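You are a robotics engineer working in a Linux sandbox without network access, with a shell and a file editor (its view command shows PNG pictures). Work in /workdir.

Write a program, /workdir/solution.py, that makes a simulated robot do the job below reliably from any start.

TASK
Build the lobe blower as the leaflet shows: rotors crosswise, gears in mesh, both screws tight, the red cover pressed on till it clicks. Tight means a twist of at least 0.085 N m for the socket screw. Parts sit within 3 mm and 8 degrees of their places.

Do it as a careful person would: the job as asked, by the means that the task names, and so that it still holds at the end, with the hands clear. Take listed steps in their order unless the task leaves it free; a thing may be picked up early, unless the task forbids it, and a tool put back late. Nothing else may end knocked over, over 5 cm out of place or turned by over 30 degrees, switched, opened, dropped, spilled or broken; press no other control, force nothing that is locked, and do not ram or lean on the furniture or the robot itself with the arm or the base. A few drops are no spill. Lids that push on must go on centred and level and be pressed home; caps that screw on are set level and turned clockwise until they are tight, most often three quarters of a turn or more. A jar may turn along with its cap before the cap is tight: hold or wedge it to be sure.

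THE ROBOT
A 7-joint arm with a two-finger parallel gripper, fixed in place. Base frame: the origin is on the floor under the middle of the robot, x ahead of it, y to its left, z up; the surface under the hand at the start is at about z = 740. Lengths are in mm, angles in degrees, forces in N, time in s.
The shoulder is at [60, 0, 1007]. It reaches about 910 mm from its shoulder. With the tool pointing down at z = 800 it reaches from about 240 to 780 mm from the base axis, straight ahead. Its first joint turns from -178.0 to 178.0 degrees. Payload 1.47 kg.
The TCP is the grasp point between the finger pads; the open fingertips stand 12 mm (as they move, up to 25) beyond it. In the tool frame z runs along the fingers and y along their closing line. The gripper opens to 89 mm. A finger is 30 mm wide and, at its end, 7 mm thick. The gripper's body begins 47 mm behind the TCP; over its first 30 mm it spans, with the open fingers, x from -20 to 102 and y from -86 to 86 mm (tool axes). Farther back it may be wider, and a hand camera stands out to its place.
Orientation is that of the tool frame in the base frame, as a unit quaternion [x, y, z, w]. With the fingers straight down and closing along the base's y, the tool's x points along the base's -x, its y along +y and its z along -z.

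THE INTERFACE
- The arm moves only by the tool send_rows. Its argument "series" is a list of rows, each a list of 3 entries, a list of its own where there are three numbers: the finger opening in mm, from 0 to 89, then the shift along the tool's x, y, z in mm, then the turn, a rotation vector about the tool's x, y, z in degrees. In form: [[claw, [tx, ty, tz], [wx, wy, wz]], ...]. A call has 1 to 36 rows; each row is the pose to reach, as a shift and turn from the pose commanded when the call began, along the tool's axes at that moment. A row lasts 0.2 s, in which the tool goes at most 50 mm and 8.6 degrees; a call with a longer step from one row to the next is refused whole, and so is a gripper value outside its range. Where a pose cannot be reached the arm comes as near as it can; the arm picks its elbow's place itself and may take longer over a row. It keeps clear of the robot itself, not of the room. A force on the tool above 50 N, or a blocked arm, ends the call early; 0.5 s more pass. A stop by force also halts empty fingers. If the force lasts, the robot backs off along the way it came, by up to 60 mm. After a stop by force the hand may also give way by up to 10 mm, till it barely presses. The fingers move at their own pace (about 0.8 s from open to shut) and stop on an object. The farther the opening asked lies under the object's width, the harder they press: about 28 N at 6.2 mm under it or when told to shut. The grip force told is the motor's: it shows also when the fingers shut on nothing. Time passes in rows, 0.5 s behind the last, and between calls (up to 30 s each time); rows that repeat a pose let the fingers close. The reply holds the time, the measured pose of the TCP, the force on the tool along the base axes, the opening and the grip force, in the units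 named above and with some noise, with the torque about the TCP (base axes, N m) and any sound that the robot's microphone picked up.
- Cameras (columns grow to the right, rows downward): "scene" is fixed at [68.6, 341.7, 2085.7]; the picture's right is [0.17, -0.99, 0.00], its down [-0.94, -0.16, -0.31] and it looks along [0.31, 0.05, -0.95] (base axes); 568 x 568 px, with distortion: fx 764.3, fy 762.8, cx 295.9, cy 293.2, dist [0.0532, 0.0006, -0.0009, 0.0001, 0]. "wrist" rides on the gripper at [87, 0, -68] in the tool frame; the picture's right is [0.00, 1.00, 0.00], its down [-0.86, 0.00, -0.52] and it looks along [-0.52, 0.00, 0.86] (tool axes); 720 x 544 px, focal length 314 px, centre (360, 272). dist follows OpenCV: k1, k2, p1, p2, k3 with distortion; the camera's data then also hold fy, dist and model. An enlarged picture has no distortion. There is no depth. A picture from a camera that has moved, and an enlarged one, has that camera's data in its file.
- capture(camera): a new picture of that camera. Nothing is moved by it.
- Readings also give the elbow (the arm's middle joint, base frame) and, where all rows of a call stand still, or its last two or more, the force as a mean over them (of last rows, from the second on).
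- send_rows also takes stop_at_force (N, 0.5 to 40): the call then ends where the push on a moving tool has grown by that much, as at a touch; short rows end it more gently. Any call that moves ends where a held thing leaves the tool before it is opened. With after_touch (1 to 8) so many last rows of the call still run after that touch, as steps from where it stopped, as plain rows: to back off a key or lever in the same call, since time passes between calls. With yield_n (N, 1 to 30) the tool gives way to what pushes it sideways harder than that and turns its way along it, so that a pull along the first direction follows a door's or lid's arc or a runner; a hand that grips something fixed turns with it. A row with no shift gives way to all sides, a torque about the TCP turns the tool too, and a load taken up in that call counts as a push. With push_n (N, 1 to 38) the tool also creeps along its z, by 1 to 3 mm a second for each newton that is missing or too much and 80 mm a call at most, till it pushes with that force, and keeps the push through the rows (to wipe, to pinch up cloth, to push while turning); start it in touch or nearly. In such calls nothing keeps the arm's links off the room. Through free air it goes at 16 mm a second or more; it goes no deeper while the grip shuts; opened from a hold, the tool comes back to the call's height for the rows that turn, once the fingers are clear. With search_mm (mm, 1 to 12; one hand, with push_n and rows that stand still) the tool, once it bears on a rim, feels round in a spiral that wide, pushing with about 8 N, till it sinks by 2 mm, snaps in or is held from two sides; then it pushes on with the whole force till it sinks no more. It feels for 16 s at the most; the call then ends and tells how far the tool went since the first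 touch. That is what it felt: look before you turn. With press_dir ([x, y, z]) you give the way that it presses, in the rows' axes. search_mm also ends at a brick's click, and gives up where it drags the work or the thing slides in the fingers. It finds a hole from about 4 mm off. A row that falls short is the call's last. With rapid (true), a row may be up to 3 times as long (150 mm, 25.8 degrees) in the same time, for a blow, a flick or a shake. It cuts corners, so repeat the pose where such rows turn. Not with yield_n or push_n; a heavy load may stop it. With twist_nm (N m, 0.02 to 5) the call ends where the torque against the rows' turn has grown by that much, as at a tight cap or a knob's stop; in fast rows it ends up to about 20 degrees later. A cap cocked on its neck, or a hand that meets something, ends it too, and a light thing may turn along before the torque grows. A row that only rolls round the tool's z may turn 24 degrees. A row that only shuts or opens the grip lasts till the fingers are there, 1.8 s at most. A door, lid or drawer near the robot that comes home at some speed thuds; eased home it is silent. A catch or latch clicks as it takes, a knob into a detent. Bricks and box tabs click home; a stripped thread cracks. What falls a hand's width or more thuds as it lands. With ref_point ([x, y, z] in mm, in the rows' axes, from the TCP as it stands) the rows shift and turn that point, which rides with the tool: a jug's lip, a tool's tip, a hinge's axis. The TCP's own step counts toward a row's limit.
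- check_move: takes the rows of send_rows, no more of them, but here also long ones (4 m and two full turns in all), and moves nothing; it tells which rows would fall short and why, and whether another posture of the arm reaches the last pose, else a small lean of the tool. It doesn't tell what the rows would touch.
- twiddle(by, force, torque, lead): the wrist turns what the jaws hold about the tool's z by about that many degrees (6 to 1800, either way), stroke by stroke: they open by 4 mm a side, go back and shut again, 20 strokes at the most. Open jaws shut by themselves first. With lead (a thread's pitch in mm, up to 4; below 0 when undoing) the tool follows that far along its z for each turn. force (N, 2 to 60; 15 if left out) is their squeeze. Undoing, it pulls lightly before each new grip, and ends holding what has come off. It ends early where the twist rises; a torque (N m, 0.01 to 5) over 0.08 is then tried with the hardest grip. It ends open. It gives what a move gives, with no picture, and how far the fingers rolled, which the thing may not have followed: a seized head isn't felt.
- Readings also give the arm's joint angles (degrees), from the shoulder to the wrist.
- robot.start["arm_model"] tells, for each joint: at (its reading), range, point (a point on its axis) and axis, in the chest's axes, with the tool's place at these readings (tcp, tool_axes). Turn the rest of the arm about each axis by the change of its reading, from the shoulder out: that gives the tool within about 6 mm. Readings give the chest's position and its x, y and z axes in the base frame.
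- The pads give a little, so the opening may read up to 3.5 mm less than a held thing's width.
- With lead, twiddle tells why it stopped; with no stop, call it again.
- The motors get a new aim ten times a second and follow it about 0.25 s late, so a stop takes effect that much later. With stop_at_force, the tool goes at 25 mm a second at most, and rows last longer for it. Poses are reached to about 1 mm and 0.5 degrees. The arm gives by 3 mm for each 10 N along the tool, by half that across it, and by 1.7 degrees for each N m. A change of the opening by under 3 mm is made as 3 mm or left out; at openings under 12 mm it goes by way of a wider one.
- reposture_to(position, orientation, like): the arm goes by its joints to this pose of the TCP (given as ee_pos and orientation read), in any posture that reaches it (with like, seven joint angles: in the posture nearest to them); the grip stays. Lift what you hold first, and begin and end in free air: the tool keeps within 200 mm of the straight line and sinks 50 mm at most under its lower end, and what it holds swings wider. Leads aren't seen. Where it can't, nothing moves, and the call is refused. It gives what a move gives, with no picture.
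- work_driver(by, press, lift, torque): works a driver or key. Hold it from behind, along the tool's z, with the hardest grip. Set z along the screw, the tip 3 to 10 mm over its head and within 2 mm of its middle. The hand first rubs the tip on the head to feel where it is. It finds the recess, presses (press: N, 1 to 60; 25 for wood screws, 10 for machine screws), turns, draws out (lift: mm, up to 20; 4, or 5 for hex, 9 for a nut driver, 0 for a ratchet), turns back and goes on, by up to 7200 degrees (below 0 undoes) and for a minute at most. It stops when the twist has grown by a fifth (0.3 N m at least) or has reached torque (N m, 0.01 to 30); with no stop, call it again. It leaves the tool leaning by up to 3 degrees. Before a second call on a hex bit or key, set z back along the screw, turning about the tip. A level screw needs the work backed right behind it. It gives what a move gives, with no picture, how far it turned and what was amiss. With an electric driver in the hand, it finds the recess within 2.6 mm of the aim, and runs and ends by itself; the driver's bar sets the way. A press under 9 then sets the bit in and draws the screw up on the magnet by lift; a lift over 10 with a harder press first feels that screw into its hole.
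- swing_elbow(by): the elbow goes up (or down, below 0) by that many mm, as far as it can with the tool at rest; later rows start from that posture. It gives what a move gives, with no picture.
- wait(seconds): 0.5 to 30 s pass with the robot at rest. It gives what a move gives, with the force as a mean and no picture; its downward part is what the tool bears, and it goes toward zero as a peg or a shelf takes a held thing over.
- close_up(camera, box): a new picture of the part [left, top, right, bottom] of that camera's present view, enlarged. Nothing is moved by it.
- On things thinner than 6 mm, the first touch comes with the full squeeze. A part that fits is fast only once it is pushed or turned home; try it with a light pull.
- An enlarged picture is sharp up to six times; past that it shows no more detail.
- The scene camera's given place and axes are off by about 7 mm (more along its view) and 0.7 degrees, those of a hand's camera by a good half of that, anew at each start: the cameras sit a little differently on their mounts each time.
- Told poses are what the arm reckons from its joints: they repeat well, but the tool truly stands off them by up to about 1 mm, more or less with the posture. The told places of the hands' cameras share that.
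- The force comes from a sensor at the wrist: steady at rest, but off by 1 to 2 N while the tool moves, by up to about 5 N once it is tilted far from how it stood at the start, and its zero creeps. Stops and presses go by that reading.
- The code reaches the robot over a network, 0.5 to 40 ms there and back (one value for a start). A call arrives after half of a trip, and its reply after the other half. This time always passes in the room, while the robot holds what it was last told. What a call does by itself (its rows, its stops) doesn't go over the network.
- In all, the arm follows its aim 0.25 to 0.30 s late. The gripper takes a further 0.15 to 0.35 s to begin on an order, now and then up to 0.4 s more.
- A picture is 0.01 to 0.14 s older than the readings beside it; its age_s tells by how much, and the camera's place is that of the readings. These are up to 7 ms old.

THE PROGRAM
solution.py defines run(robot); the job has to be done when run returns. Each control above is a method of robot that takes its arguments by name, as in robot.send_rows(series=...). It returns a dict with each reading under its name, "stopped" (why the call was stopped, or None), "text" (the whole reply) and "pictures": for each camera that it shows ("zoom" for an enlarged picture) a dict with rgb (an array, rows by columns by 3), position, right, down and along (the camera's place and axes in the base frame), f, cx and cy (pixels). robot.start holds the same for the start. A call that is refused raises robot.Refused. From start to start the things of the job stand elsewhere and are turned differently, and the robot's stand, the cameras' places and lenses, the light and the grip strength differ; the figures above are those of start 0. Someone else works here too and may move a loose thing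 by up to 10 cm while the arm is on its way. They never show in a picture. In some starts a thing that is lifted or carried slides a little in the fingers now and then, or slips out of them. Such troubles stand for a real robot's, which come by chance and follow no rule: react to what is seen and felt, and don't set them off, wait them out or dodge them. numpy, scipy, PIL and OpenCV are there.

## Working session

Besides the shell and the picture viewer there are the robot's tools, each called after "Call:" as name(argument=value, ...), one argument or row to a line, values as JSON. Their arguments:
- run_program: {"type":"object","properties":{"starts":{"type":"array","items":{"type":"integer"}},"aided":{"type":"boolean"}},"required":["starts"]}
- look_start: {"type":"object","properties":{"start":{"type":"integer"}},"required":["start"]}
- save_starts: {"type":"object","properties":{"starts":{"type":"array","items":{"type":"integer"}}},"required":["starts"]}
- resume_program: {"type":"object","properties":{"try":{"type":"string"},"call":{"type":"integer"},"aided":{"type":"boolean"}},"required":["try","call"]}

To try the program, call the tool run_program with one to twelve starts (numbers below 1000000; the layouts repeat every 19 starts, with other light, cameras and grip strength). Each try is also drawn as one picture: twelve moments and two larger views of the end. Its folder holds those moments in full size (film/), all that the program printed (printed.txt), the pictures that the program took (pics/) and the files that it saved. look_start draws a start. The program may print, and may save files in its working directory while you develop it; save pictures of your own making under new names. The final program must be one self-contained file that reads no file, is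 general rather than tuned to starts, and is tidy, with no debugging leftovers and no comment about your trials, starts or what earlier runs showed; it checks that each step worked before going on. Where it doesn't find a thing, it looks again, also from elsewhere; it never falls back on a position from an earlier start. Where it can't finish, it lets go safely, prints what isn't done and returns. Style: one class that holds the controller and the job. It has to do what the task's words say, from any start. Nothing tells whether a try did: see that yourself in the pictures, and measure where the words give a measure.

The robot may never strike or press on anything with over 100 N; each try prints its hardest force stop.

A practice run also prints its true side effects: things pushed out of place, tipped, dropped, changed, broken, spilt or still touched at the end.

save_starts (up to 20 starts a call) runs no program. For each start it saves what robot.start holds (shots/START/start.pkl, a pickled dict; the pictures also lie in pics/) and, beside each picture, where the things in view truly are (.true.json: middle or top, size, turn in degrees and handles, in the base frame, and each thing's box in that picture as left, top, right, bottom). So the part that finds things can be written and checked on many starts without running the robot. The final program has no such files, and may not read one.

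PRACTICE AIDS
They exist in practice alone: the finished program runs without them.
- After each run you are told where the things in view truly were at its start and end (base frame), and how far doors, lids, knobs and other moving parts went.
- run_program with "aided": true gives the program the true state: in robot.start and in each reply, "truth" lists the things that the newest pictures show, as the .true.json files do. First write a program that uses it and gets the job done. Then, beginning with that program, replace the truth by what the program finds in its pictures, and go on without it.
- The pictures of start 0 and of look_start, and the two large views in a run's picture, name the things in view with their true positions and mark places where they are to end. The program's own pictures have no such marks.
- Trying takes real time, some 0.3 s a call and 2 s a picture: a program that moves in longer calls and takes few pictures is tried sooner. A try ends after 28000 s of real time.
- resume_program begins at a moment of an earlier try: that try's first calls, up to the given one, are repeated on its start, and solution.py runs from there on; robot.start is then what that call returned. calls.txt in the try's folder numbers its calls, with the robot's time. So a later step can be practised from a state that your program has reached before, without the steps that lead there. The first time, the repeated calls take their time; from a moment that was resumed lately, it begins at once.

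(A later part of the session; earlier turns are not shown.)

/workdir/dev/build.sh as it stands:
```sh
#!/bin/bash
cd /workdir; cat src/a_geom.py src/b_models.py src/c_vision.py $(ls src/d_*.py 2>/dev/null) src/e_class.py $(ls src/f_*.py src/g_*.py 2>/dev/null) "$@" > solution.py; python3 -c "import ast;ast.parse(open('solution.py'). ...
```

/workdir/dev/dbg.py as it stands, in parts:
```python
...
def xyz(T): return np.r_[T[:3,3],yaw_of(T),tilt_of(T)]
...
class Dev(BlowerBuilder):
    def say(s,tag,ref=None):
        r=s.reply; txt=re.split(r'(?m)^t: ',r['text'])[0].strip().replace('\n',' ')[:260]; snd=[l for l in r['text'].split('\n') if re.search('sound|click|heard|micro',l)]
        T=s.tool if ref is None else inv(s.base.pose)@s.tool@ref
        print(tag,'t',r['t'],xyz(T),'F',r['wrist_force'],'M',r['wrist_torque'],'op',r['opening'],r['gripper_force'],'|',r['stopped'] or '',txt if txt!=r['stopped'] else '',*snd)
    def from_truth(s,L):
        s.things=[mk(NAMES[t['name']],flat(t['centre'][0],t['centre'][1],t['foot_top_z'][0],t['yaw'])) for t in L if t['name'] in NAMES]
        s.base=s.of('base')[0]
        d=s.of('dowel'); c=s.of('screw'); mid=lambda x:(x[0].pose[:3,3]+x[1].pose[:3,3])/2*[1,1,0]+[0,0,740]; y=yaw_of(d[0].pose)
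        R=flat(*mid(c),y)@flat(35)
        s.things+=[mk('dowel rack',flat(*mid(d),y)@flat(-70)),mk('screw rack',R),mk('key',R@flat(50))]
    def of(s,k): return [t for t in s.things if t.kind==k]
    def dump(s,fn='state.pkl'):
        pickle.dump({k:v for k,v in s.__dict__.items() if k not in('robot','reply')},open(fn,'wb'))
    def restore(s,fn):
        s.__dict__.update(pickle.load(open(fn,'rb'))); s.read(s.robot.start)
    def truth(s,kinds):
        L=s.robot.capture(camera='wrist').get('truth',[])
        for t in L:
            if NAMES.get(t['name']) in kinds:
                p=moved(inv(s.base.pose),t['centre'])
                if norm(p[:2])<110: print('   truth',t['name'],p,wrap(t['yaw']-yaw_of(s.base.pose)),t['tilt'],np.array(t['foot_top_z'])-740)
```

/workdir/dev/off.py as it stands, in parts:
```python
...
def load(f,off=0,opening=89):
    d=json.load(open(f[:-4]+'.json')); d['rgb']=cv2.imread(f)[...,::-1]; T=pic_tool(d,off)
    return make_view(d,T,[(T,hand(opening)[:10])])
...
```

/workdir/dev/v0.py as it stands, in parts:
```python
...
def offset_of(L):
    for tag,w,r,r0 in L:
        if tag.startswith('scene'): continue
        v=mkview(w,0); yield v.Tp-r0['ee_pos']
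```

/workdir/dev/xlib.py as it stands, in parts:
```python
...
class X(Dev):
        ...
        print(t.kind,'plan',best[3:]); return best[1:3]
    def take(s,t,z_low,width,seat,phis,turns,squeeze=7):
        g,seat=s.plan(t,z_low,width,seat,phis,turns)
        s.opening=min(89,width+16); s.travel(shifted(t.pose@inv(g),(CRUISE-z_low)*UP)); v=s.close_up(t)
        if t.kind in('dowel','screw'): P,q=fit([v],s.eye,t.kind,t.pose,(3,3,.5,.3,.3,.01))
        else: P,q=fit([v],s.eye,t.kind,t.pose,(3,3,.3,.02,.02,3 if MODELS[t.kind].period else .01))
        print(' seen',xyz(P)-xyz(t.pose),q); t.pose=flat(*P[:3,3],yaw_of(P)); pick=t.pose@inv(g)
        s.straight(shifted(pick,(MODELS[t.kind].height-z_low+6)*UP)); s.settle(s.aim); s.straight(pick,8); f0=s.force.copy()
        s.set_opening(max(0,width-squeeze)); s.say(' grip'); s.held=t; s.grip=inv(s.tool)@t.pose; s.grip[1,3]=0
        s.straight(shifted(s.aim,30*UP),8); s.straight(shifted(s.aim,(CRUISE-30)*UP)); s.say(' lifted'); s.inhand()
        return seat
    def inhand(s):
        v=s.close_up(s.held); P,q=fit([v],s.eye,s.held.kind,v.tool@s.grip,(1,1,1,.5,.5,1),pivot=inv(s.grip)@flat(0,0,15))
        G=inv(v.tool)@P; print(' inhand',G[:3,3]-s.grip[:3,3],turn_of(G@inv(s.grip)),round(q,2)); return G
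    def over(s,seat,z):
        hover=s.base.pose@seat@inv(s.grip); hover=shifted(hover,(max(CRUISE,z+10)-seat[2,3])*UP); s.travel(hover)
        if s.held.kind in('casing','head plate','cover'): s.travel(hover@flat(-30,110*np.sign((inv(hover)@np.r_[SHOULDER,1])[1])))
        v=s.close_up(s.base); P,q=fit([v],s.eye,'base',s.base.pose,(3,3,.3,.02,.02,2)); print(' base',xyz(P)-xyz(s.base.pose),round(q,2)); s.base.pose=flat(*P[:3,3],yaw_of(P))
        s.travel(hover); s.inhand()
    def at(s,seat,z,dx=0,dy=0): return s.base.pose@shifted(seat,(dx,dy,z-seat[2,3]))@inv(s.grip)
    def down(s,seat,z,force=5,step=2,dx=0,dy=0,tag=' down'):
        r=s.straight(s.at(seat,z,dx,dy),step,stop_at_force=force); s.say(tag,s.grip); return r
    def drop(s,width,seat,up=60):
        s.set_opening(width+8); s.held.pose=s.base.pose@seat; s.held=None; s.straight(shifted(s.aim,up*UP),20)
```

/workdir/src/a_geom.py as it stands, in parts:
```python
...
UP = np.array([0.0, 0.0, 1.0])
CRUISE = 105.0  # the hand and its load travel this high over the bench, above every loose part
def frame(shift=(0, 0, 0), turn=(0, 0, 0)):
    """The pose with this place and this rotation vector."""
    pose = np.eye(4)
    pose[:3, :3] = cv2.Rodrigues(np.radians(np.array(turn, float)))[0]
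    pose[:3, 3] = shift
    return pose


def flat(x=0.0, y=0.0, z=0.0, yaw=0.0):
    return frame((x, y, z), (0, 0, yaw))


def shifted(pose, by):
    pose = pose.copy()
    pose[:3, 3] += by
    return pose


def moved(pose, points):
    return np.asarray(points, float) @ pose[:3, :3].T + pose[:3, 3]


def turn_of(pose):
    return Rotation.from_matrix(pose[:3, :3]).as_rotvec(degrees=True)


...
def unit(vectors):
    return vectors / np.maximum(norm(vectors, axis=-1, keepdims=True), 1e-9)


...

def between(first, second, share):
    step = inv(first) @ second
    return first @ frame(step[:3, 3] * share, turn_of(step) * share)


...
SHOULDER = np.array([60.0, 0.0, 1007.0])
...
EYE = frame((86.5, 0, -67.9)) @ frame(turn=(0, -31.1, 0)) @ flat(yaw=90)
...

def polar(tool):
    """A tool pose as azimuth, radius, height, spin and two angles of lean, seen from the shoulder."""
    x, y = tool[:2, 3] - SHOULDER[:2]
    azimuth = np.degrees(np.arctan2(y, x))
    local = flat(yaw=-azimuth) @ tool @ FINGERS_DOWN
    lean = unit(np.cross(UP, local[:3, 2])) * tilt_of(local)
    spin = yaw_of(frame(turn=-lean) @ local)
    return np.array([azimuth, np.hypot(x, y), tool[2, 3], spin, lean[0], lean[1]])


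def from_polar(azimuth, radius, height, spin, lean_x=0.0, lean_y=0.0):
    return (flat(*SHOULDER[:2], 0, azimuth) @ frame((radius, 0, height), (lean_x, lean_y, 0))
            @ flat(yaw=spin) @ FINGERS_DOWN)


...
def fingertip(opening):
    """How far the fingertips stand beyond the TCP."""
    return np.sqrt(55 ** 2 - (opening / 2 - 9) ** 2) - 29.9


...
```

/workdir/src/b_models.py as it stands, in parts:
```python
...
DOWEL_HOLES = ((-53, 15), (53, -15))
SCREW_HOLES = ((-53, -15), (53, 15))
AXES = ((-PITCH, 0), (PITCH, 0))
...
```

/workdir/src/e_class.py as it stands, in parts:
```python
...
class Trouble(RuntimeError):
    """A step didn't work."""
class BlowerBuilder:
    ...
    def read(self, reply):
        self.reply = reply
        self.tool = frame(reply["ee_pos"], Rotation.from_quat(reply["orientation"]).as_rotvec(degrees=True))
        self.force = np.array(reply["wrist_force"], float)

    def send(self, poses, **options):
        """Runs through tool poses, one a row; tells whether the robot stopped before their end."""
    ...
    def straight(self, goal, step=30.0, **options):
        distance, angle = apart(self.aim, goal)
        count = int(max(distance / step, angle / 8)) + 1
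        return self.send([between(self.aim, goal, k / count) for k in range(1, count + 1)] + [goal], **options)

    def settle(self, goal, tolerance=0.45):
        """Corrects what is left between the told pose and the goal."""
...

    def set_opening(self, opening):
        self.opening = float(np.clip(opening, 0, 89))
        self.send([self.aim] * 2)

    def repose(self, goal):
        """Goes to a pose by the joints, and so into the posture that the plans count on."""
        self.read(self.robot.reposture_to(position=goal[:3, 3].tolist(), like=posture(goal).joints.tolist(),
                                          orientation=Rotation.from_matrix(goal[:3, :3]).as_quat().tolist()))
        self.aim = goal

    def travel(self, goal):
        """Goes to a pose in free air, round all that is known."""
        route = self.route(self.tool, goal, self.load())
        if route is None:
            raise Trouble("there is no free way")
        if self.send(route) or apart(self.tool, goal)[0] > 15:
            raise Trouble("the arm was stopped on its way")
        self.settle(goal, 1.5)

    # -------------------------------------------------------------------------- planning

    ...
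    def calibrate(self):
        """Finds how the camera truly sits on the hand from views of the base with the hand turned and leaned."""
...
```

```bash
cd /workdir; cat > dev/t4.py <<'E'
exec(open('dev/off.py').read()); sys.path.insert(0,'dev'); import lib0
np.set_printoptions(precision=2,suppress=True,linewidth=200)
L=pickle.load(open('runs/009_start5/c.pkl','rb')); A=[];b=[];R=[]
for r,A0,T,tool,f,m,q,e0 in L:
    if f[2]<2: continue
    p,_,pts,axs=lib0.fk(np.array(q)); J=np.r_[np.cross(axs,p-pts).T,axs.T]
    m=np.cross(25*tool[:3,2],f); tau=J.T@np.r_[f,m]
    A.append((J*tau)*np.r_[1,1,1,100,100,100][:,None]); b.append(np.r_[tool[:3,3]-T[:3,3],np.radians(turn_of(tool@inv(T)))*100]); R.append((r,q))
from scipy.optimize import nnls
c,_=nnls(np.vstack(A)*1e-6,np.concatenate(b)); print('k Nm/rad',1e3/np.maximum(c,1e-3),c)
e=np.array([bb-a@c*1e-6 for a,bb in zip(A,b)]); print(e.std(0),np.array(b).std(0))
for r in(330,430,560,690):
    i=[k for k,x in enumerate(R) if x[0]==r]; q=R[i[0]][1]; p,_,pts,axs=lib0.fk(np.array(q)); J=np.r_[np.cross(axs,p-pts).T,axs.T]; C=J@np.diag(c*1e-6)@J.T
    u=unit((p-SHOULDER)*[1,1,0]); Q=np.c_[u,np.cross(UP,u),UP]; print(r,q,'per 10N up',10*C[:3,2]@Q,np.degrees(10*C[3:,2]@Q),'rad',10*(C[:3,:3]@u)@Q,'tan',10*(C[:3,:3]@Q[:,1])@Q,'err',e[i].mean(0)[:3]@Q,e[i].std(0)[:3])
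s=pickle.load(open('shots/5/start.pkl','rb')); print(str(s['arm_model'])[:900])
E
python3 dev/t4.py; grep -n "^r " runs/009_start5/printed.txt
```

```text
k Nm/rad [4248.72  471.61  440.91 7523.78  285.99  334.74    1.11] [  0.24   2.12   2.27   0.13   3.5    2.99 902.95]
[0.61 0.43 1.16 0.24 0.38 0.2 ] [1.64 1.03 2.04 0.32 0.51 0.22]
1:r 330 [-0.8, -0.8, -4.2, 157.3, -0.2, 23.8, 0.2] [ 0.26 -0.14  0.1 ]
2:r 430 [0.0, 14.2, -11.4, 137.2, 5.7, 29.1, -63.9] [ 0.2  0.8 -0.5]
17:r 560 [-3.6, 33.7, -15.7, 106.4, 12.7, 41.7, -8.3] [-0.19  0.05  0.5 ]
18:r 690 [-18.2, 58.2, 0.3, 61.1, -0.2, 60.6, -90.1] [-0.13 -0.38  0.  ]Traceback (most recent call last):
  File "/workdir/dev/t4.py", line 13, in <module>
    i=[k for k,x in enumerate(R) if x[0]==r]; q=R[i[0]][1]; p,_,pts,axs=lib0.fk(np.array(q)); J=np.r_[np.cross(axs,p-pts).T,axs.T]; C=J@np.diag(c*1e-6)@J.T
                                                  ~^^^
IndexError: list index out of range
```

```bash
cd /workdir; cat > dev/t4.py <<'E'
exec(open('dev/off.py').read()); sys.path.insert(0,'dev'); import lib0
np.set_printoptions(precision=2,suppress=True,linewidth=200)
L=pickle.load(open('runs/009_start5/c.pkl','rb'))
for r,A0,T,tool,f,m,q,e0 in L[:14:2]+L[28:42]:
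    u=unit((A0[:3,3]-SHOULDER)*[1,1,0]); Q=np.c_[u,np.cross(UP,u),UP]
    print(r,(T[:3,3]-A0[:3,3])@Q,'z',round(tool[2,3]-765,1),'d',(tool[:3,3]-T[:3,3])@Q,'F',f@Q,q)
s=pickle.load(open('shots/5/start.pkl','rb')); print(str(s['arm_model'])[:700])
E
python3 dev/t4.py
```

```text
330 [ 0.  0. -4.] z 1.0 d [0.45 0.1  0.  ] F [-0.39 -0.13  0.  ] [-0.8, 0.1, -4.2, 157.3, 0.0, 22.9, 0.1]
330 [ 0.  0. -8.] z -3.3 d [ 0.67 -0.18 -0.3 ] F [-0.21  0.08 -0.2 ] [-0.8, 1.1, -4.2, 157.3, 0.2, 22.0, 0.0]
330 [  0.   0. -12.] z -6.5 d [ 0.57 -0.19  0.5 ] F [ 0.71 -0.04  0.  ] [-0.8, 1.8, -4.2, 157.3, 0.3, 21.2, -0.2]
330 [ -4.   0. -12.] z -7.4 d [ 0.06 -0.18 -0.4 ] F [ 0.21 -0.08 -0.6 ] [-0.8, 1.3, -4.2, 158.2, 0.2, 20.8, -0.1]
330 [ -4.  -2. -12.] z -7.3 d [ 0.07 -0.59 -0.3 ] F [-0.74  0.44 -0.2 ] [-1.0, 1.3, -4.4, 158.2, 0.3, 20.8, -0.5]
330 [ -5.   0. -15.] z -9.7 d [0.13 0.14 0.3 ] F [-0.29 -0.13 -0.3 ] [-0.7, 1.7, -4.1, 158.4, 0.3, 20.3, -0.1]
330 [-2. -0. -9.] z -4.1 d [ 0.26 -0.09 -0.1 ] F [-0.1  -0.01 -0.7 ] [-0.8, 0.9, -4.2, 157.8, 0.2, 21.6, 0.0]
560 [ 0.  0. -4.] z 1.3 d [ 0.18 -0.2   0.3 ] F [-0.13 -0.25  0.5 ] [-3.7, 34.1, -15.5, 106.4, 12.8, 41.3, -8.4]
560 [ 0.  0. -6.] z -0.8 d [ 0.09 -0.24  0.2 ] F [-0.1  -0.03  0.1 ] [-3.8, 34.4, -15.5, 106.4, 12.9, 41.0, -8.4]
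560 [ 0.  0. -8.] z -0.9 d [ 0.31 -0.27  2.1 ] F [-1.46 -0.05  3.5 ] [-3.8, 34.4, -15.4, 106.4, 13.0, 41.0, -8.5]
560 [  0.   0. -10.] z -1.0 d [ 0.31 -0.27  4.  ] F [-4.49  0.22  7.6 ] [-3.9, 34.4, -15.4, 106.3, 13.0, 41.0, -8.5]
560 [  0.   0. -12.] z -1.0 d [ 0.31 -0.27  6.  ] F [-6.67  0.46 11.4 ] [-3.9, 34.5, -15.4, 106.3, 13.0, 41.0, -8.5]
560 [ -2.   0. -12.] z -1.0 d [ 2.31 -0.27  6.  ] F [-1.61  0.11  9.2 ] [-3.8, 34.4, -15.4, 106.5, 13.0, 40.8, -8.5]
560 [ -4.   0. -12.] z -0.9 d [ 4.18 -0.2   6.1 ] F [3.2 0.2 7.4] [-3.8, 34.1, -15.4, 107.0, 13.0, 40.2, -8.6]
560 [ -4.   2. -12.] z -0.9 d [ 3.68 -1.95  6.1 ] F [ 2.96 -1.98  6.9 ] [-3.6, 34.1, -15.5, 107.0, 12.9, 40.2, -8.3]
560 [ -4.  -2. -12.] z -0.9 d [3.71 1.96 6.1 ] F [2.36 2.45 7.4 ] [-4.0, 34.1, -15.2, 107.0, 13.1, 40.3, -8.8]
560 [ -4.   0. -12.] z -0.9 d [ 3.61 -0.07  6.1 ] F [3.61 0.23 6.7 ] [-3.8, 34.0, -15.4, 107.1, 13.0, 40.1, -8.5]
560 [ -5.   0. -15.] z -0.9 d [ 4.71 -0.04  9.1 ] F [ 1.02  0.44 12.3 ] [-3.8, 34.1, -15.4, 107.0, 13.0, 40.3, -8.5]
560 [ -5.   0. -15.] z -0.9 d [ 4.71 -0.04  9.1 ] F [ 1.05  0.34 12.2 ] [-3.8, 34.1, -15.4, 106.9, 13.0, 40.3, -8.5]
560 [-2.  0. -9.] z -0.9 d [ 1.71 -0.04  3.1 ] F [2.   0.65 3.5 ] [-3.9, 34.2, -15.3, 106.8, 13.0, 40.5, -8.5]
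560 [0. 0. 0.] z 5.2 d [-0.04 -0.17  0.2 ] F [ 0.35 -0.1  -0.5 ] [-3.7, 33.7, -15.6, 106.4, 12.6, 41.7, -8.2]
{'at': [61.94, -26.99, 0.75, 124.58, 0.34, 82.45, -117.4], 'range': [[-175.0, 175.0], [-116.0, 118.0], [-175.0, 175.0], [-3.0, 181.0], [-175.0, 175.0], [-95.0, 178.0], [-175.0, 175.0]], 'point': [[60.0, 0.0, 0.0], [60.0, 0.0, 0.0], [-2.6, -117.4, 261.1], [18.8, -75.8, 284.9], [179.6, 234.9, 316.5], [179.6, 234.9, 316.5], [214.6, 302.3, 219.5]], 'axis': [[0.0, 0.0, 1.0], [-0.8825, 0.4704, 0.0], [-0.2135, -0.4005, 0.8911], [-0.8879, 0.4601, -0.0059], [0.4567, 0.8798, -0.132], [-0.8875, 0.4608, 0.0], [-0.0002, -0.0005, -1.0]], 'slides': [False, False, False, False, False, False, False], 'tcp': [214.5, 302.2, 69.7], 'tool_axes': [[-1.0, 0.0006, 0.0002], [0.0006, 1.0, -0.0005], [-0.0002, -0.0005,
```

```bash
cd /workdir; cat > dev/t4.py <<'E'
exec(open('dev/off.py').read()); sys.path.insert(0,'dev'); import lib0
np.set_printoptions(precision=2,suppress=True,linewidth=200)
L=[l for l in pickle.load(open('runs/009_start5/c.pkl','rb')) if l[4][2]>2]
def Jq(q):
    p,_,pts,axs=lib0.fk(np.array(q)); return np.r_[np.cross(axs,p-pts).T,axs.T],p
D=[]
for r,A0,T,tool,f,m,q,e0 in L:
    J,p=Jq(q); D.append((J,np.r_[f,np.cross(24*tool[:3,2],f)],np.r_[tool[:3,3]-T[:3,3],np.radians(turn_of(tool@inv(T)))]))
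W=np.r_[1,1,1,200,200,200]
def res(x): return np.concatenate([(J@(np.exp(x)*1e-6*(J.T@w))-d)*W for J,w,d in D]+[(x-np.log(2))*.5])
x=least_squares(res,np.zeros(7),loss='soft_l1').x; c=np.exp(x); print('c',c,'k',1e3/c); e=res(x)[:-7].reshape(-1,6); print(e.std(0),e.mean(0))
for r in(430,560,690):
    i=[k for k,l in enumerate(L) if l[0]==r]; J,p=Jq(L[i[0]][6]); C=J@np.diag(c*1e-6)@J.T
    u=unit((p-SHOULDER)*[1,1,0]); Q=np.c_[u,np.cross(UP,u),UP]; print(r,'per 10N up',10*C[:3,2]@Q,np.degrees(10*C[3:,2]@Q),'rad',10*(C[:3,:3]@u)@Q,'tan',10*(C[:3,:3]@Q[:,1])@Q,'err',e[i].mean(0)[:3]@Q,e[i].std(0)[:3])
E
python3 dev/t4.py
```

```text
c [0.52 1.85 2.2  0.52 2.06 1.69 2.  ] k [1932.83  540.53  455.21 1938.13  486.54  592.88  499.98]
[0.6  0.45 1.1  0.49 0.76 0.41] [ 0.31  0.03 -0.74 -0.08 -0.82 -0.16]
430 per 10N up [2.98 0.16 3.86] [ 0.08 -0.6  -0.02] rad [3.43 0.07 2.98] tan [0.07 6.06 0.16] err [ 0.11 -0.21 -1.95] [0.6  0.51 0.79]
560 per 10N up [ 3.56 -0.35  6.32] [ 0.08 -0.75 -0.06] rad [ 3.14 -0.15  3.56] tan [-0.15  9.73 -0.35] err [ 0.23  0.13 -0.68] [0.55 0.18 0.36]
690 per 10N up [4.16 0.01 9.8 ] [-0.   -0.93  0.  ] rad [2.74 0.   4.16] tan [ 0.   10.12  0.01] err [0.5  0.42 0.4 ] [0.5  0.47 0.31]
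```

```bash
cd /workdir; cat >> dev/t4.py <<'E'
print('--- simple')
def give(tool,x):
    J=[]
    for p,c in((SHOULDER,x[0]),(moved(tool,(0,0,-246.8)),x[1])):
        j=np.r_[np.cross(np.eye(3),tool[:3,3]-p).T,np.eye(3)]; J.append(c*1e-6*j@j.T)
    return sum(J)+np.diag([x[2],x[2],x[3],0,0,0])
def res(x): return np.concatenate([(give(l[3],x)@w-d)*W for l,(J,w,d) in zip(L,D)])
for fix in([1,1,1,1],[1,1,0,1],[1,0,1,1],[1,1,0,0]):
    x=least_squares(lambda x:res(x*fix),[2,2,.1,.1],loss='soft_l1').x*fix; e=res(x).reshape(-1,6); print(x,e.std(0),e.mean(0))
E
python3 dev/t4.py | sed -n '/simple/,$p'
```

```text
--- simple
[1.79 4.15 0.02 0.17] [0.73 0.49 0.56 0.48 0.67 0.44] [-0.57  0.33  0.08 -0.06 -0.27 -0.09]
[ 1.79  4.31 -0.    0.17] [0.73 0.49 0.56 0.48 0.68 0.44] [-0.57  0.33  0.08 -0.05 -0.27 -0.09]
[ 1.8  -0.    0.3   0.17] [0.74 0.49 0.56 0.55 0.85 0.44] [-0.57  0.33  0.08 -0.12 -0.3  -0.09]
[2.17 4.14 0.   0.  ] [0.67 0.5  1.07 0.48 0.71 0.45] [-0.17  0.24 -0.44 -0.14 -0.6  -0.08]
```

```bash
cd /workdir; python3 - <<'E'
s=open('src/a_geom.py').read()
s=s.replace('''def polar(tool):''','''def compliance(tool):
    """How far the TCP shifts (mm) and turns (rad) for each N and N mm on it, in base axes."""
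    give = np.diag([0, 0, 0.13, 0, 0, 0])
    for pivot, softness in ((SHOULDER, 1.95e-6), (moved(tool, (0, 0, -246.8)), 4.2e-6)):
        lever = np.r_[np.cross(np.eye(3), tool[:3, 3] - pivot).T, np.eye(3)]
        give = give + softness * lever @ lever.T
    return give


def polar(tool):''')
s=s.replace('''def between(first''','''def offset_of(pose, origin):
    """Shift (mm) and turn (rad) from one pose to another, in base axes."""
    return np.r_[pose[:3, 3] - origin[:3, 3], np.radians(turn_of(pose @ inv(origin)))]


def with_offset(pose, offset):
    turned = frame(turn=np.degrees(offset[3:])) @ pose
    turned[:3, 3] = pose[:3, 3] + offset[:3]
    return turned


def between(first''')
open('src/a_geom.py','w').write(s)
s=open('src/e_class.py').read()
s=s.replace('''        self.force = np.array(reply["wrist_force"], float)
''','''        self.wrench = np.r_[reply["wrist_force"], 1000 * np.array(reply["wrist_torque"])]
''')
s=s.replace('''    def set_opening(self''','''    def press(self, goal, force, tare, step=2.0):
        """Pushes straight down to goal, or till the push reaches force; tells how far short it stopped.

        The arm gives sideways and tips under load, so each step aims off by what it is about to give."""
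        give, stuck = compliance(goal), 0.0
        point = moved(goal, self.grip[:3, 3] if self.held else (0, 0, 24))
        push = np.r_[UP, np.cross(point - goal[:3, 3], UP)]
        slack = offset_of(self.tool, self.aim) - give @ (self.wrench - tare)
        for _ in range(70):
            borne, height = self.wrench - tare, self.tool[2, 3]
            if height - goal[2, 3] < 0.3 or borne[2] > force or norm(borne[:3]) > 46:
                break
            slack += 0.6 * (offset_of(self.tool, self.aim) - give @ borne - slack)
            slack[2] = height - self.aim[2, 3] - (give @ push)[2] * borne[2]
            stride = step * (1 + 0.6 * (stuck > 0.8)) if stuck > 0.3 else min(step, height - goal[2, 3] + 0.2)
            target = shifted(goal, (height - (1 - stuck) * stride - goal[2, 3]) * UP)
            wanted = min(borne[2] + stuck * stride / give[2, 2], force + 1.5) * push
            command = with_offset(target, -give @ wanted - slack)
            if self.send([between(self.aim, command, 0.5), command, command]):
                break
            stuck = np.clip(1 - (height - self.tool[2, 3]) / stride, 0, 1)
            self.note(goal, tare)
        return self.tool[2, 3] - goal[2, 3]

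    def note(self, goal, tare):
        pass

    def ease(self, tare):
        """Takes the load off the tool where it stands."""
        self.straight(with_offset(self.aim, compliance(self.tool) @ (self.wrench - tare) * 0.5), 8)
        self.straight(self.tool, 8)

    def set_opening(self''')
s=s.replace('''            raise Trouble("the arm was stopped on its way")
''','''            raise Trouble("the arm was stopped on its way")
        if abs(self.reply["joint angles"][2]) > 10:
            self.read(self.robot.swing_elbow(by=80))
''')
open('src/e_class.py','w').write(s)
s=open('dev/xlib.py').read()
s=s.replace("; f0=s.force.copy()","")
s+='''    def note(s,goal,tare):
        e=offset_of(s.tool,goal); w=s.wrench-tare; s.curve.append('%.1f:%.0f(%.1f,%.1f,%.1f)'%(e[2],w[2],norm(e[:2]),np.degrees(norm(e[3:])),norm(w[:2]))+('!'+re.sub(r'\\s+',' ',s.reply['text'])[-60:] if re.search('sound|click|heard|micro',s.reply['text']) else ''))
    def push(s,goal,force,tare=None,ref=None,step=2):
        s.curve=[]; s.tare=s.wrench.copy() if tare is None else tare; z=s.press(goal,force,s.tare,step); print('  ',*s.curve); s.say(' pressed',s.grip if s.held else flat(0,0,fingertip(s.reply['opening']))); return z
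    def insert(s,seat,entry,to,force):
        s.straight(s.at(seat,entry+3)); s.settle(s.aim); s.send([s.aim]*2); s.say(' pre',s.grip); z=s.push(s.at(seat,to),force); s.ease(s.tare); s.say(' eased',s.grip); return z
    def tips(s,top,to,force,opening=0):
        P=s.aim.copy(); P[2,3]=s.table+top+3+fingertip(opening); s.straight(shifted(P,10*UP)); s.set_opening(opening); s.straight(P); s.settle(P); s.send([s.aim]*2)
        s.push(shifted(P,(to-top-3)*UP),force); s.ease(s.tare); s.say(' eased',flat(0,0,fingertip(opening))); s.straight(shifted(s.aim,(s.table+CRUISE+35-s.aim[2,3])*UP))
    def mark(s,n): s.dump(f'state{n}.pkl'); print('STATE',n,'t',s.reply['t'])
'''
open('dev/xlib.py','w').write(s)
E
cat > dev/x1.py <<'E'
def run(robot):
    s=X(robot); s.from_truth(robot.start['truth']); s.repose(from_polar(polar(s.base.pose)[0],400,1000,0))
    print('cal',s.calibrate(),s.eye[:3,3]-EYE[:3,3],turn_of(s.eye@inv(EYE)),xyz(s.base.pose)); s.mark(0)
    for b,(x,y) in zip(sorted(s.of('bearing'),key=lambda t:polar(t.pose)[1]),AXES):
        seat=s.take(b,7,22,flat(x,y,10),range(0,360,30),range(0,360,30)); s.over(seat,25)
        z=s.insert(seat,25,19,25); s.drop(22,seat,10); s.tips(19+z+15,20,35); s.truth(['bearing'])
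    s.mark(1)
    for b,(x,y) in zip(s.of('dowel'),DOWEL_HOLES):
        seat=s.take(b,42,8,flat(x,y,10),range(0,360,30),range(0,360,30)); s.over(seat,25)
        z=s.insert(seat,25,0,25); s.inhand(); s.drop(8,seat,35); s.tips(z+72+2,70,35); s.truth(['dowel'])
    s.mark(2)
    seat=s.take(s.of('casing')[0],12,58,flat(0,0,25),(0,180),(0,180)); s.over(seat,85)
    s.insert(seat,83,70,10); s.down(seat,29,step=4); s.insert(seat,25,15,20); s.drop(58,seat,80); s.truth(['casing']); s.mark(3)
    for b,(x,y),a in zip(s.of('rotor'),AXES,(0,90)):
        seat=s.take(b,60,10,flat(x,y,14.5,a),range(0,360,30),(0,180)); s.over(seat,85)
        s.down(seat,55,step=4); s.down(seat,30,step=3); s.insert(seat,25,5,15); s.drop(10,seat,60); s.truth(['rotor'])
    s.mark(4)
E
dev/build.sh dev/dbg.py dev/xlib.py dev/x1.py
```

```text
(no output)
```

Call:
run_program(
  starts=[5],
  aided=true,
)

```text
start 5: the program ran to its end; ended at 468 s after 405 calls; force stops 2, the hardest at 54 N; side effects: none; picture: runs/010_start5/film.png
truly, at the start (base frame, mm): blower base plate middle [457.0, 210.0, 752.0], turned 26.0 degrees; rotor casing middle [264.0, 379.0, 758.0], turned 28.0 degrees; head plate middle [671.0, -82.0, 749.0], turned 43.0 degrees; sealed bearing middle [324.0, 614.0, 747.0], turned -56.0 degrees; sealed bearing middle [374.0, 352.0, 747.0], turned 28.0 degrees; dowel pin middle [304.0, 502.0, 781.0], turned -45.0 degrees; lobe rotor middle [378.0, 511.0, 785.0], turned -101.0 degrees; timing gear middle [522.0, 30.0, 748.0], turned -178.0 degrees; sealed bearing middle [194.0, 303.0, 747.0], turned -169.0 degrees; sealed bearing middle [122.0, 464.0, 747.0], turned 66.0 degrees; dowel pin middle [332.0, 474.0, 781.0], turned -45.0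 degrees; lobe rotor middle [313.0, 263.0, 785.0], turned 164.0 degrees; timing gear middle [566.0, 118.0, 748.0], turned -154.0 degrees; socket screw middle [633.0, 187.0, 775.0], turned -45.0 degrees; socket screw middle [661.0, 159.0, 775.0], turned -45.0 degrees; gear cover middle [333.0, 112.0, 759.0], turned 117.0 degrees
truly, at the end (base frame, mm): blower base plate middle [457.0, 210.0, 752.0], turned 26.0 degrees; rotor casing middle [458.0, 210.0, 783.0], turned 27.0 degrees; head plate middle [671.0, -82.0, 749.0], turned 43.0 degrees; sealed bearing middle [324.0, 614.0, 747.0], turned -56.0 degrees; sealed bearing middle [374.0, 352.0, 747.0], turned 28.0 degrees; dowel pin middle [403.0, 199.0, 786.0], turned -93.0 degrees; lobe rotor middle [443.0, 203.0, 798.0], turned -154.0 degrees; timing gear middle [522.0, 30.0, 748.0], turned -178.0 degrees; sealed bearing middle [471.0, 217.0, 757.0], turned -4.0 degrees; dowel pin middle [511.0, 220.0, 786.0], turned -94.0 degrees; lobe rotor middle [471.0, 217.0, 798.0], turned 116.0 degrees; timing gear middle [566.0, 118.0, 748.0], turned -154.0 degrees; socket screw middle [633.0, 187.0, 775.0], turned -45.0 degrees; socket screw middle [661.0, 159.0, 775.0], turned -45.0 degrees; gear cover middle [333.0, 112.0, 759.0], turned 117.0 degrees; hex key middle [707.0, 113.0, 802.0], turned 45.0 degrees
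.06, -0.03, 0.0] op 10.1 17.8 |  
 inhand [0.02 0.51 0.48] [-0.48  0.45  0.19] 0.88
 base [-0.28  0.15  0.12  0.01  0.  ] 1.0
 inhand [-0.2   0.39  0.6 ] [-0.34  0.48  0.27] 0.83
 down t 390.0 [ -15.29    0.03   54.67 -179.78    0.42] F [0.1, -0.4, -2.3] M [0.07, 0.02, 0.01] op 10.1 17.8 |  
 down t 392.6 [ -14.8     0.12   30.27 -179.78    0.42] F [0.2, -0.3, -2.9] M [0.06, 0.03, -0.01] op 10.1 17.7 |  
 pre t 398.5 [ -15.73   -0.25   28.47 -179.78    0.31] F [-0.5, 0.0, -2.5] M [0.02, -0.07, 0.01] op 10.1 17.3 |  
   21.3:-0(0.4,0.5,0.4) 19.5:0(0.7,0.5,0.6) 17.9:1(0.2,0.4,0.2) 14.9:-0(0.4,0.4,0.6) 13.4:-0(0.5,0.4,0.8) 11.6:-1(0.4,0.4,0.5) 9.7:0(0.6,0.5,0.3) 7.9:2(0.7,0.5,0.8) 7.9:6(0.3,0.4,2.3) 7.8:10(0.1,0.4,0.6) 7.1:14(0.3,0.4,1.4) 6.6:15(0.3,0.2,0.9) 5.1:15(0.3,0.3,0.4) 3.6:16(0.3,0.3,1.0)
 pressed t 415.1 [-15.86   0.37   8.57 179.75   0.05] F [-0.6, 1.0, 13.0] M [-0.06, -0.08, 0.0] op 10.1 18.1 |  
 eased t 417.1 [ -16.29    0.68    8.38 -179.67    0.38] F [-0.3, -0.1, -2.0] M [0.0, 0.0, 0.0] op 10.1 17.2 |  
   truth lobe rotor [-15.42   0.31  58.17] 179.59107534370924 0 [ 13. 104.]
rotor plan (30.0, np.float64(13.643655492733963))
 seen [-0.51 -0.28  0.22  0.13  0.01] 0.8955223880597015
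 grip t 431.4 [312.2  262.5  825.3   74.15 179.89] F [-0.2, 0.2, 0.3] M [-0.02, -0.05, 0.0] op 10.1 17.5 |  
 lifted t 434.4 [311.7  262.1  930.1   74.15 179.84] F [-0.4, 0.5, -2.7] M [-0.06, -0.05, 0.0] op 10.1 17.7 |  
 inhand [0.19 0.22 0.05] [-0.53  0.25  0.1 ] 0.88
 base [ 0.03 -0.01  0.05  0.01  0.  ] 1.0
 inhand [-0.07  0.26  0.48] [-0.57  0.34  0.02] 0.76
 down t 441.9 [15.82 -0.15 54.95 90.04  0.14] F [-0.4, 0.0, -2.9] M [0.01, -0.05, 0.01] op 10.1 17.9 |  
 down t 444.4 [15.78 -0.46 30.25 90.04  0.14] F [-0.1, -0.1, -2.7] M [0.02, -0.01, 0.01] op 10.1 17.7 |  
 pre t 450.4 [16.71  0.08 27.85 90.04  0.14] F [-0.6, -0.4, -2.9] M [0.06, -0.08, 0.0] op 10.1 17.6 |  
   21.0:-0(0.5,0.1,0.1) 19.4:0(0.6,0.6,0.5) 17.1:0(0.3,0.2,0.3) 15.0:-0(0.3,0.2,0.6) 13.2:-0(0.4,0.2,0.4) 11.4:0(0.5,0.1,0.6) 9.1:0(0.6,0.4,0.5) 8.3:3(0.5,0.4,0.8) 8.5:6(0.3,0.3,0.2) 8.5:11(0.2,0.2,1.7) 8.1:16(0.1,0.2,2.7)
 pressed t 463.4 [15.72 -0.14 13.05 89.91  0.21] F [-3.3, -0.9, 12.9] M [-0.02, -0.01, 0.01] op 10.1 17.8 |  
 eased t 465.4 [15.57 -0.01 13.15 89.91  0.45] F [-0.8, -1.5, -2.0] M [-0.03, 0.01, 0.01] op 10.1 18.0 |  
   truth lobe rotor [-15.45   0.33  58.13] 179.58133817314155 0 [ 13. 104.]
   truth lobe rotor [15.86  0.41 58.13] 89.58133817314155 0 [ 13. 104.]
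STATE 4 t 468.4
```

```bash
cd /workdir; d=$(ls -d runs/* | tail -1); echo $d; grep -v "^ grip\|^ lifted\|plan (\|^ seen" $d/printed.txt | sed 's/ M \[[^]]*\]//' | cut -c1-620 | head -52
```

```text
runs/010_start5
cal 0.10851701395583091 [-1.14  3.38  2.28] [-0.01 -0.24 -0.09] [457.02 209.59 739.86  26.41   0.  ]
STATE 0 t 40.4
 inhand [-0.86 -0.15  0.58] [ 0.04 -0.44  0.01] 0.94
 base [ 0.23 -0.04 -0.25 -0.    0.  ] 1.0
 inhand [-0.85 -0.15  0.55] [-0.09 -0.44  0.  ] 0.92
 pre t 63.7 [-15.88   0.13  28.11 120.16   0.2 ] F [-0.1, 0.3, -0.6] op 21.6 21.9 |  
   7.0:0(0.4,0.3,1.0) 5.4:1(0.5,0.2,0.9) 4.5:3(0.5,0.4,0.8) 4.4:6(0.7,0.4,0.5) 2.5:8(0.2,0.2,0.4) 2.4:13(0.2,0.2,1.8) 0.7:15(0.5,0.4,0.4) -0.5:16(0.3,0.3,1.0)
 pressed t 73.2 [-15.79  -0.14  18.51 120.16   0.2 ] F [0.9, 0.0, 15.4] op 21.6 22.4 |  
 eased t 75.2 [-15.86  -0.2   18.51 120.16   0.22] F [0.3, 0.4, -0.1] op 21.6 21.9 |  
   15.2:0(0.6,0.2,0.2) 14.7:5(0.4,0.3,1.9) 14.6:8(0.3,0.3,1.5) 14.3:13(0.1,0.2,2.5) 14.2:18(0.3,0.1,2.1) 11.9:18(0.3,0.4,0.6) 10.0:17(0.3,0.2,1.3) 7.8:18(0.1,0.2,0.5) 6.0:18(0.1,0.4,0.8) 4.9:21(0.1,0.2,1.9) 4.9:26(0.2,0.2,4.8) 4.9:30(0.3,0.3,3.2) 4.9:40(0.2,0.4,9.0)
 pressed t 101.3 [-16.27  -0.26  25.13   0.2  179.77] F [-8.1, -4.1, 39.1] op 0.0 22.5 |  
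 eased t 103.7 [-16.4   -1.43  25.33   0.2  179.77] F [0.2, -0.3, 0.5] op 0.0 22.4 |  
   truth sealed bearing [-15.68   0.48  17.39] 120.5967568668575 0 [10. 25.]
 inhand [-0.84 -0.15  1.  ] [ 0.01 -0.31 -0.01] 0.92
 base [-0.11 -0.17  0.13  0.02  0.01] 1.0
 inhand [-0.89 -0.18  1.06] [-0.2  -0.33 -0.01] 0.91
 pre t 133.1 [ 16.06  -0.25  28.38 -30.14   0.11] F [-0.1, 0.0, -0.7] op 21.6 21.5 |  
   7.0:-0(0.2,0.4,0.9) 5.2:0(0.2,0.4,0.3) 5.0:4(0.4,0.2,1.8) 4.1:6(0.4,0.3,0.7) 2.6:7(0.5,0.4,1.4) 2.4:12(0.3,0.2,2.5) 1.3:13(0.5,0.2,0.9) 0.5:14(0.2,0.2,1.0) -0.8:16(0.1,0.2,1.4)
 pressed t 143.8 [ 16.1   -0.11  18.18 -30.02   0.17] F [1.2, 0.4, 14.8] op 21.6 22.3 |  
 eased t 145.7 [ 16.01  -0.06  18.08 -30.02   0.17] F [0.1, -0.4, 0.0] op 21.6 21.6 |  
   14.5:0(0.1,0.1,0.3) 14.2:4(0.1,0.0,2.0) 14.2:8(0.2,0.3,0.9) 14.1:13(0.3,0.1,1.8) 12.8:15(0.8,0.4,0.6) 10.9:16(0.3,0.2,0.5) 9.0:15(0.4,0.2,0.4) 7.3:15(0.2,0.3,1.3) 5.5:16(0.0,0.4,0.6) 5.0:21(0.4,0.3,3.2) 5.0:23(0.4,0.3,1.0) 5.0:26(0.4,0.3,1.6) 5.0:32(0.3,0.2,0.2) 5.0:38(0.3,0.3,2.9)
 pressed t 169.0 [ 15.88  -0.1   25.1   -0.19 179.89] F [-2.6, -1.5, 37.6] op 0.0 22.1 |  
 eased t 171.4 [ 15.78  -0.65  25.1   -0.19 179.31] F [0.2, 0.2, 0.4] op 0.0 22.2 |  
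   truth sealed bearing [-15.51   0.59  17.26] 120.57537325429843 0 [10. 25.]
   truth sealed bearing [15.8   0.66 18.26] -30.424626745701573 0 [10. 25.]
STATE 1 t 173.0
 inhand [-0.04  0.    0.27] [ 0.08 -0.05  0.  ] 0.91
 base [-0.16  0.36  0.18 -0.    0.  ] 1.0
 inhand [-0.2  -0.14  0.39] [0.2  0.03 0.  ] 0.97
 pre t 198.5 [ -53.07   14.64   27.96 -120.12    0.36] F [-0.3, -0.4, 0.1] op 8.0 28.0 |  
   26.0:-0(0.8,0.3,0.4) 23.7:-0(0.8,0.3,0.5) 22.2:-0(0.3,0.2,1.2) 22.2:4(0.5,0.4,0.9) 22.0:9(0.3,0.3,1.1) 19.5:10(0.5,0.4,1.7) 17.0:9(0.4,0.3,0.8) 17.0:13(0.3,0.3,0.9) 15.7:16(0.3,0.4,0.7) 13.6:16(0.5,0.4,1.1) 11.6:16(0.1,0.3,0.3) 9.8:16(0.3,0.3,0.4) 9.7:19(0.1,0.3,1.1) 6.8:19(0.1,0.1,2.3) 4.8:20(0.3,0.2,0.4) 4.5:22(0.3,0.2,0.5) 1.0:21(0.2,0.3,2.0) 0.3:22(0.3,0.2,0.8)
 pressed t 219.8 [ -52.65   14.81    0.26 -120.12    0.2 ] F [0.3, 0.1, 21.6] op 8.0 28.0 |  
 eased t 222.0 [ -52.66   14.85    0.26 -120.12    0.27] F [0.4, 0.2, 0.7] op 8.0 28.5 |  
 inhand [-0.67 -0.02 -1.  ] [0.09 0.07 0.  ] 0.69
   11.2:2(2.1,0.1,3.1) 11.2:8(2.1,0.3,3.0) 11.2:14(2.1,0.3,2.0)
 pressed t 237.7 [-50.86  15.4   81.32  -0.07 179.53] F [0.4, 0.0, 0.9] op 0.0 21.6 | stopped in row 3: the force on the tool passed its limit at 54 N (the readings are from after the stop); the commanded pose is now the measured one 
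 eased t 239.9 [-48.61  15.87  81.92  -0.07 179.77] F [0.4, 0.4, 1.3] op 0.0 22.5 |  
   truth dowel pin [-51.79  14.86  46.08] -119.42355270749663 2 [10. 82.]
 inhand [ 0.08 -0.17  0.12] [0.31 0.03 0.01] 0.96
 base [-0.03 -0.17  0.25 -0.01  0.01] 0.88
 inhand [ 0.02 -0.09  0.12] [0.23 0.06 0.01] 0.91
 pre t 264.2 [  53.74  -14.82   27.92 -119.86    0.2 ] F [-0.1, -0.4, -0.4] op 8.0 27.4 |  
   25.5:0(0.6,0.5,0.3) 23.8:1(0.1,0.6,1.0) 21.8:1(0.4,0.4,1.3) 21.8:5(0.1,0.3,1.7) 21.0:7(0.1,0.1,0.4) 19.9:7(0.3,0.1,1.7) 17.7:8(0.3,0.1,1.0) 17.1:10(0.4,0.1,1.2) 16.7:12(0.7,0.3,0.7) 14.3:12(0.3,0.2,1.0) 10.9:12(0.3,0.0,0.9) 9.8:13(0.4,0.2,0.3) 9.7:15(0.3,0.2,0.9) 9.7:20(0.6,0.4,1.6) 7.8:23(0.4,0.3,0.4) 4.4:19(0.2,0.4,2.0) 4.4:22(0.2,0.5,0.5) 0.4:20(0.3,0.4,1.7) -0.7:21(0.1,0.2,0.2)
 pressed t 286.8 [  52.9   -15.     -0.68 -120.22    0.09] F [-0.2, -0.6, 21.0] op 8.0 27.8 |  
 eased t 289.0 [  53.04  -15.     -0.67 -120.33    0.34] F [0.4, -0.2, 0.2] op 8.0 27.7 |  
 inhand [-0.23 -0.14  0.  ] [0.23 0.04 0.01] 0.78
   11.3:3(1.1,0.3,0.7) 11.3:7(1.2,0.2,2.0) 11.3:11(1.1,0.5,1.7)
 pressed t 304.5 [ 54.37 -14.75  81.27  -0.18 178.96] F [-0.6, 0.3, 3.2] op 0.0 21.8 | stopped in row 3: the force on the tool passed its limit at 53 N (the readings are from after the stop); the commanded pose is now the measured one 
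 eased t 306.9 [ 57.23 -15.3   81.27  -0.18 179.19] F [-0.5, -0.5, 2.6] op 0.0 21.8 |  
   truth dowel pin [-51.69  14.99  45.83] -119.41473153046492 2 [10. 82.]
   truth dowel pin [ 54.38 -14.25  45.83] -120.41473153046492 2 [10. 82.]
STATE 2 t 308.1
```

```bash
cd /workdir; d=runs/010_start5; sed -n '/STATE 2/,/STATE 3/p' $d/printed.txt | sed 's/ M \[[^]]*\]//' | cut -c1-420; tail -3 $d/calls.txt; grep -n " 40.4\| 173.0\| 308.1" $d/calls.txt | cut -c1-150
cat > dev/x3.py <<'E'
def run(robot):
    s=X(robot); s.restore('/workdir/runs/010_start5/state4.pkl')
    seat=s.take(s.of('head plate')[0],2,58,flat(0,0,62),(0,180),(0,180),58); s.over(seat,106)
    s.insert(seat,104,96,10); s.down(seat,89,step=3); s.insert(seat,85,55,14); s.drop(58,seat,80); s.truth(['head plate']); s.mark(5)
    b=s.of('screw')[0]; x,y=SCREW_HOLES[0]
    seat=s.take(b,55.8,10,flat(x,y,17),range(0,360,30),range(0,360,30),10); s.over(seat,106)
    s.down(seat,78,step=4); s.insert(seat,72,66,6); s.down(seat,30,step=4); s.insert(seat,26,12,6); s.truth(['screw']); s.mark(6)
E
sed -i 's/^    def take(s,t,z_low,width,seat,phis,turns,squeeze=7)/    def take(s,t,z_low,width,seat,phis,turns,squeeze=99)/' dev/xlib.py
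dev/build.sh dev/dbg.py dev/xlib.py dev/x3.py
```

```text
STATE 2 t 308.1
casing plan (30.0, np.float64(23.27476984261086))
 seen [ 0.34 -0.4  -0.43  0.29  0.  ] 1.0
 grip t 320.8 [263.8  378.3  773.    28.38 179.74] F [-0.5, -0.8, -0.7] op 58.0 27.5 |  
 lifted t 323.8 [262.9  378.8  877.9   28.24 179.74] F [-0.4, 0.2, -4.0] op 58.0 27.7 |  
 inhand [0.07 0.06 0.05] [-0.12 -0.23 -0.11] 0.93
 base [ 0.26 -0.13 -0.47 -0.01  0.01] 0.89
 inhand [ 0.15 -0.11 -0.01] [ 0.05 -0.2  -0.02] 0.95
 pre t 335.9 [ 0.39  0.04 86.17  0.22  0.25] F [0.3, -0.1, -4.1] op 58.0 27.6 |  
   14.4:0(0.3,0.4,0.4) 12.2:1(0.5,0.4,0.9) 11.7:2(0.6,0.1,0.6) 11.6:6(0.2,0.3,0.7) 11.4:14(0.8,0.4,1.3)
 pressed t 341.8 [ 0.96 -0.02 81.38 -0.25  0.33] F [-1.0, 0.1, 10.1] op 58.0 27.9 |  
 eased t 343.8 [-0.07  0.72 81.27 -0.25  0.26] F [-0.8, -0.3, -2.5] op 58.0 28.0 |  
 down t 344.9 [ 0.19  0.96 80.48 -0.36  0.47] F [-0.5, 0.4, -2.5] op 58.0 27.9 | stopped in row 3: the force on the tool changed by as much as was asked; the commanded pose now lies on the row's line, as far along as the tool got 
 pre t 351.1 [-0.28  0.03 27.67 -0.    0.25] F [-3.0, 0.6, -4.2] op 58.0 27.8 |  
   11.9:2(0.3,0.4,2.3) 11.2:3(0.1,0.2,1.2) 10.7:7(0.1,0.3,0.9) 10.0:8(0.2,0.3,1.9) 9.4:9(0.4,0.2,1.7) 9.2:14(0.4,0.5,1.3) 9.1:19(0.5,0.4,2.2) 8.8:20(0.6,0.3,1.6)
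 pressed t 360.6 [ 0.74 -0.12 23.77  0.11  0.26] F [-4.6, 0.4, 16.0] op 58.0 28.0 |  
 eased t 362.7 [ 0.6  -0.33 23.87 -0.    0.36] F [-2.9, 0.6, -3.2] op 58.0 27.4 |  
   truth rotor casing [ 0.94  0.16 43.3 ] 0.5990739606912427 0 [25. 62.]
STATE 3 t 365.7
403 466.8 s send_rows
404 468.4 s send_rows
405 468.4 s capture
29:29 40.4 s swing_elbow
30:30 40.4 s close_up
142:142 173.0 s send_rows
143:143 173.0 s capture
265:265 308.1 s send_rows
266:266 308.1 s capture
```

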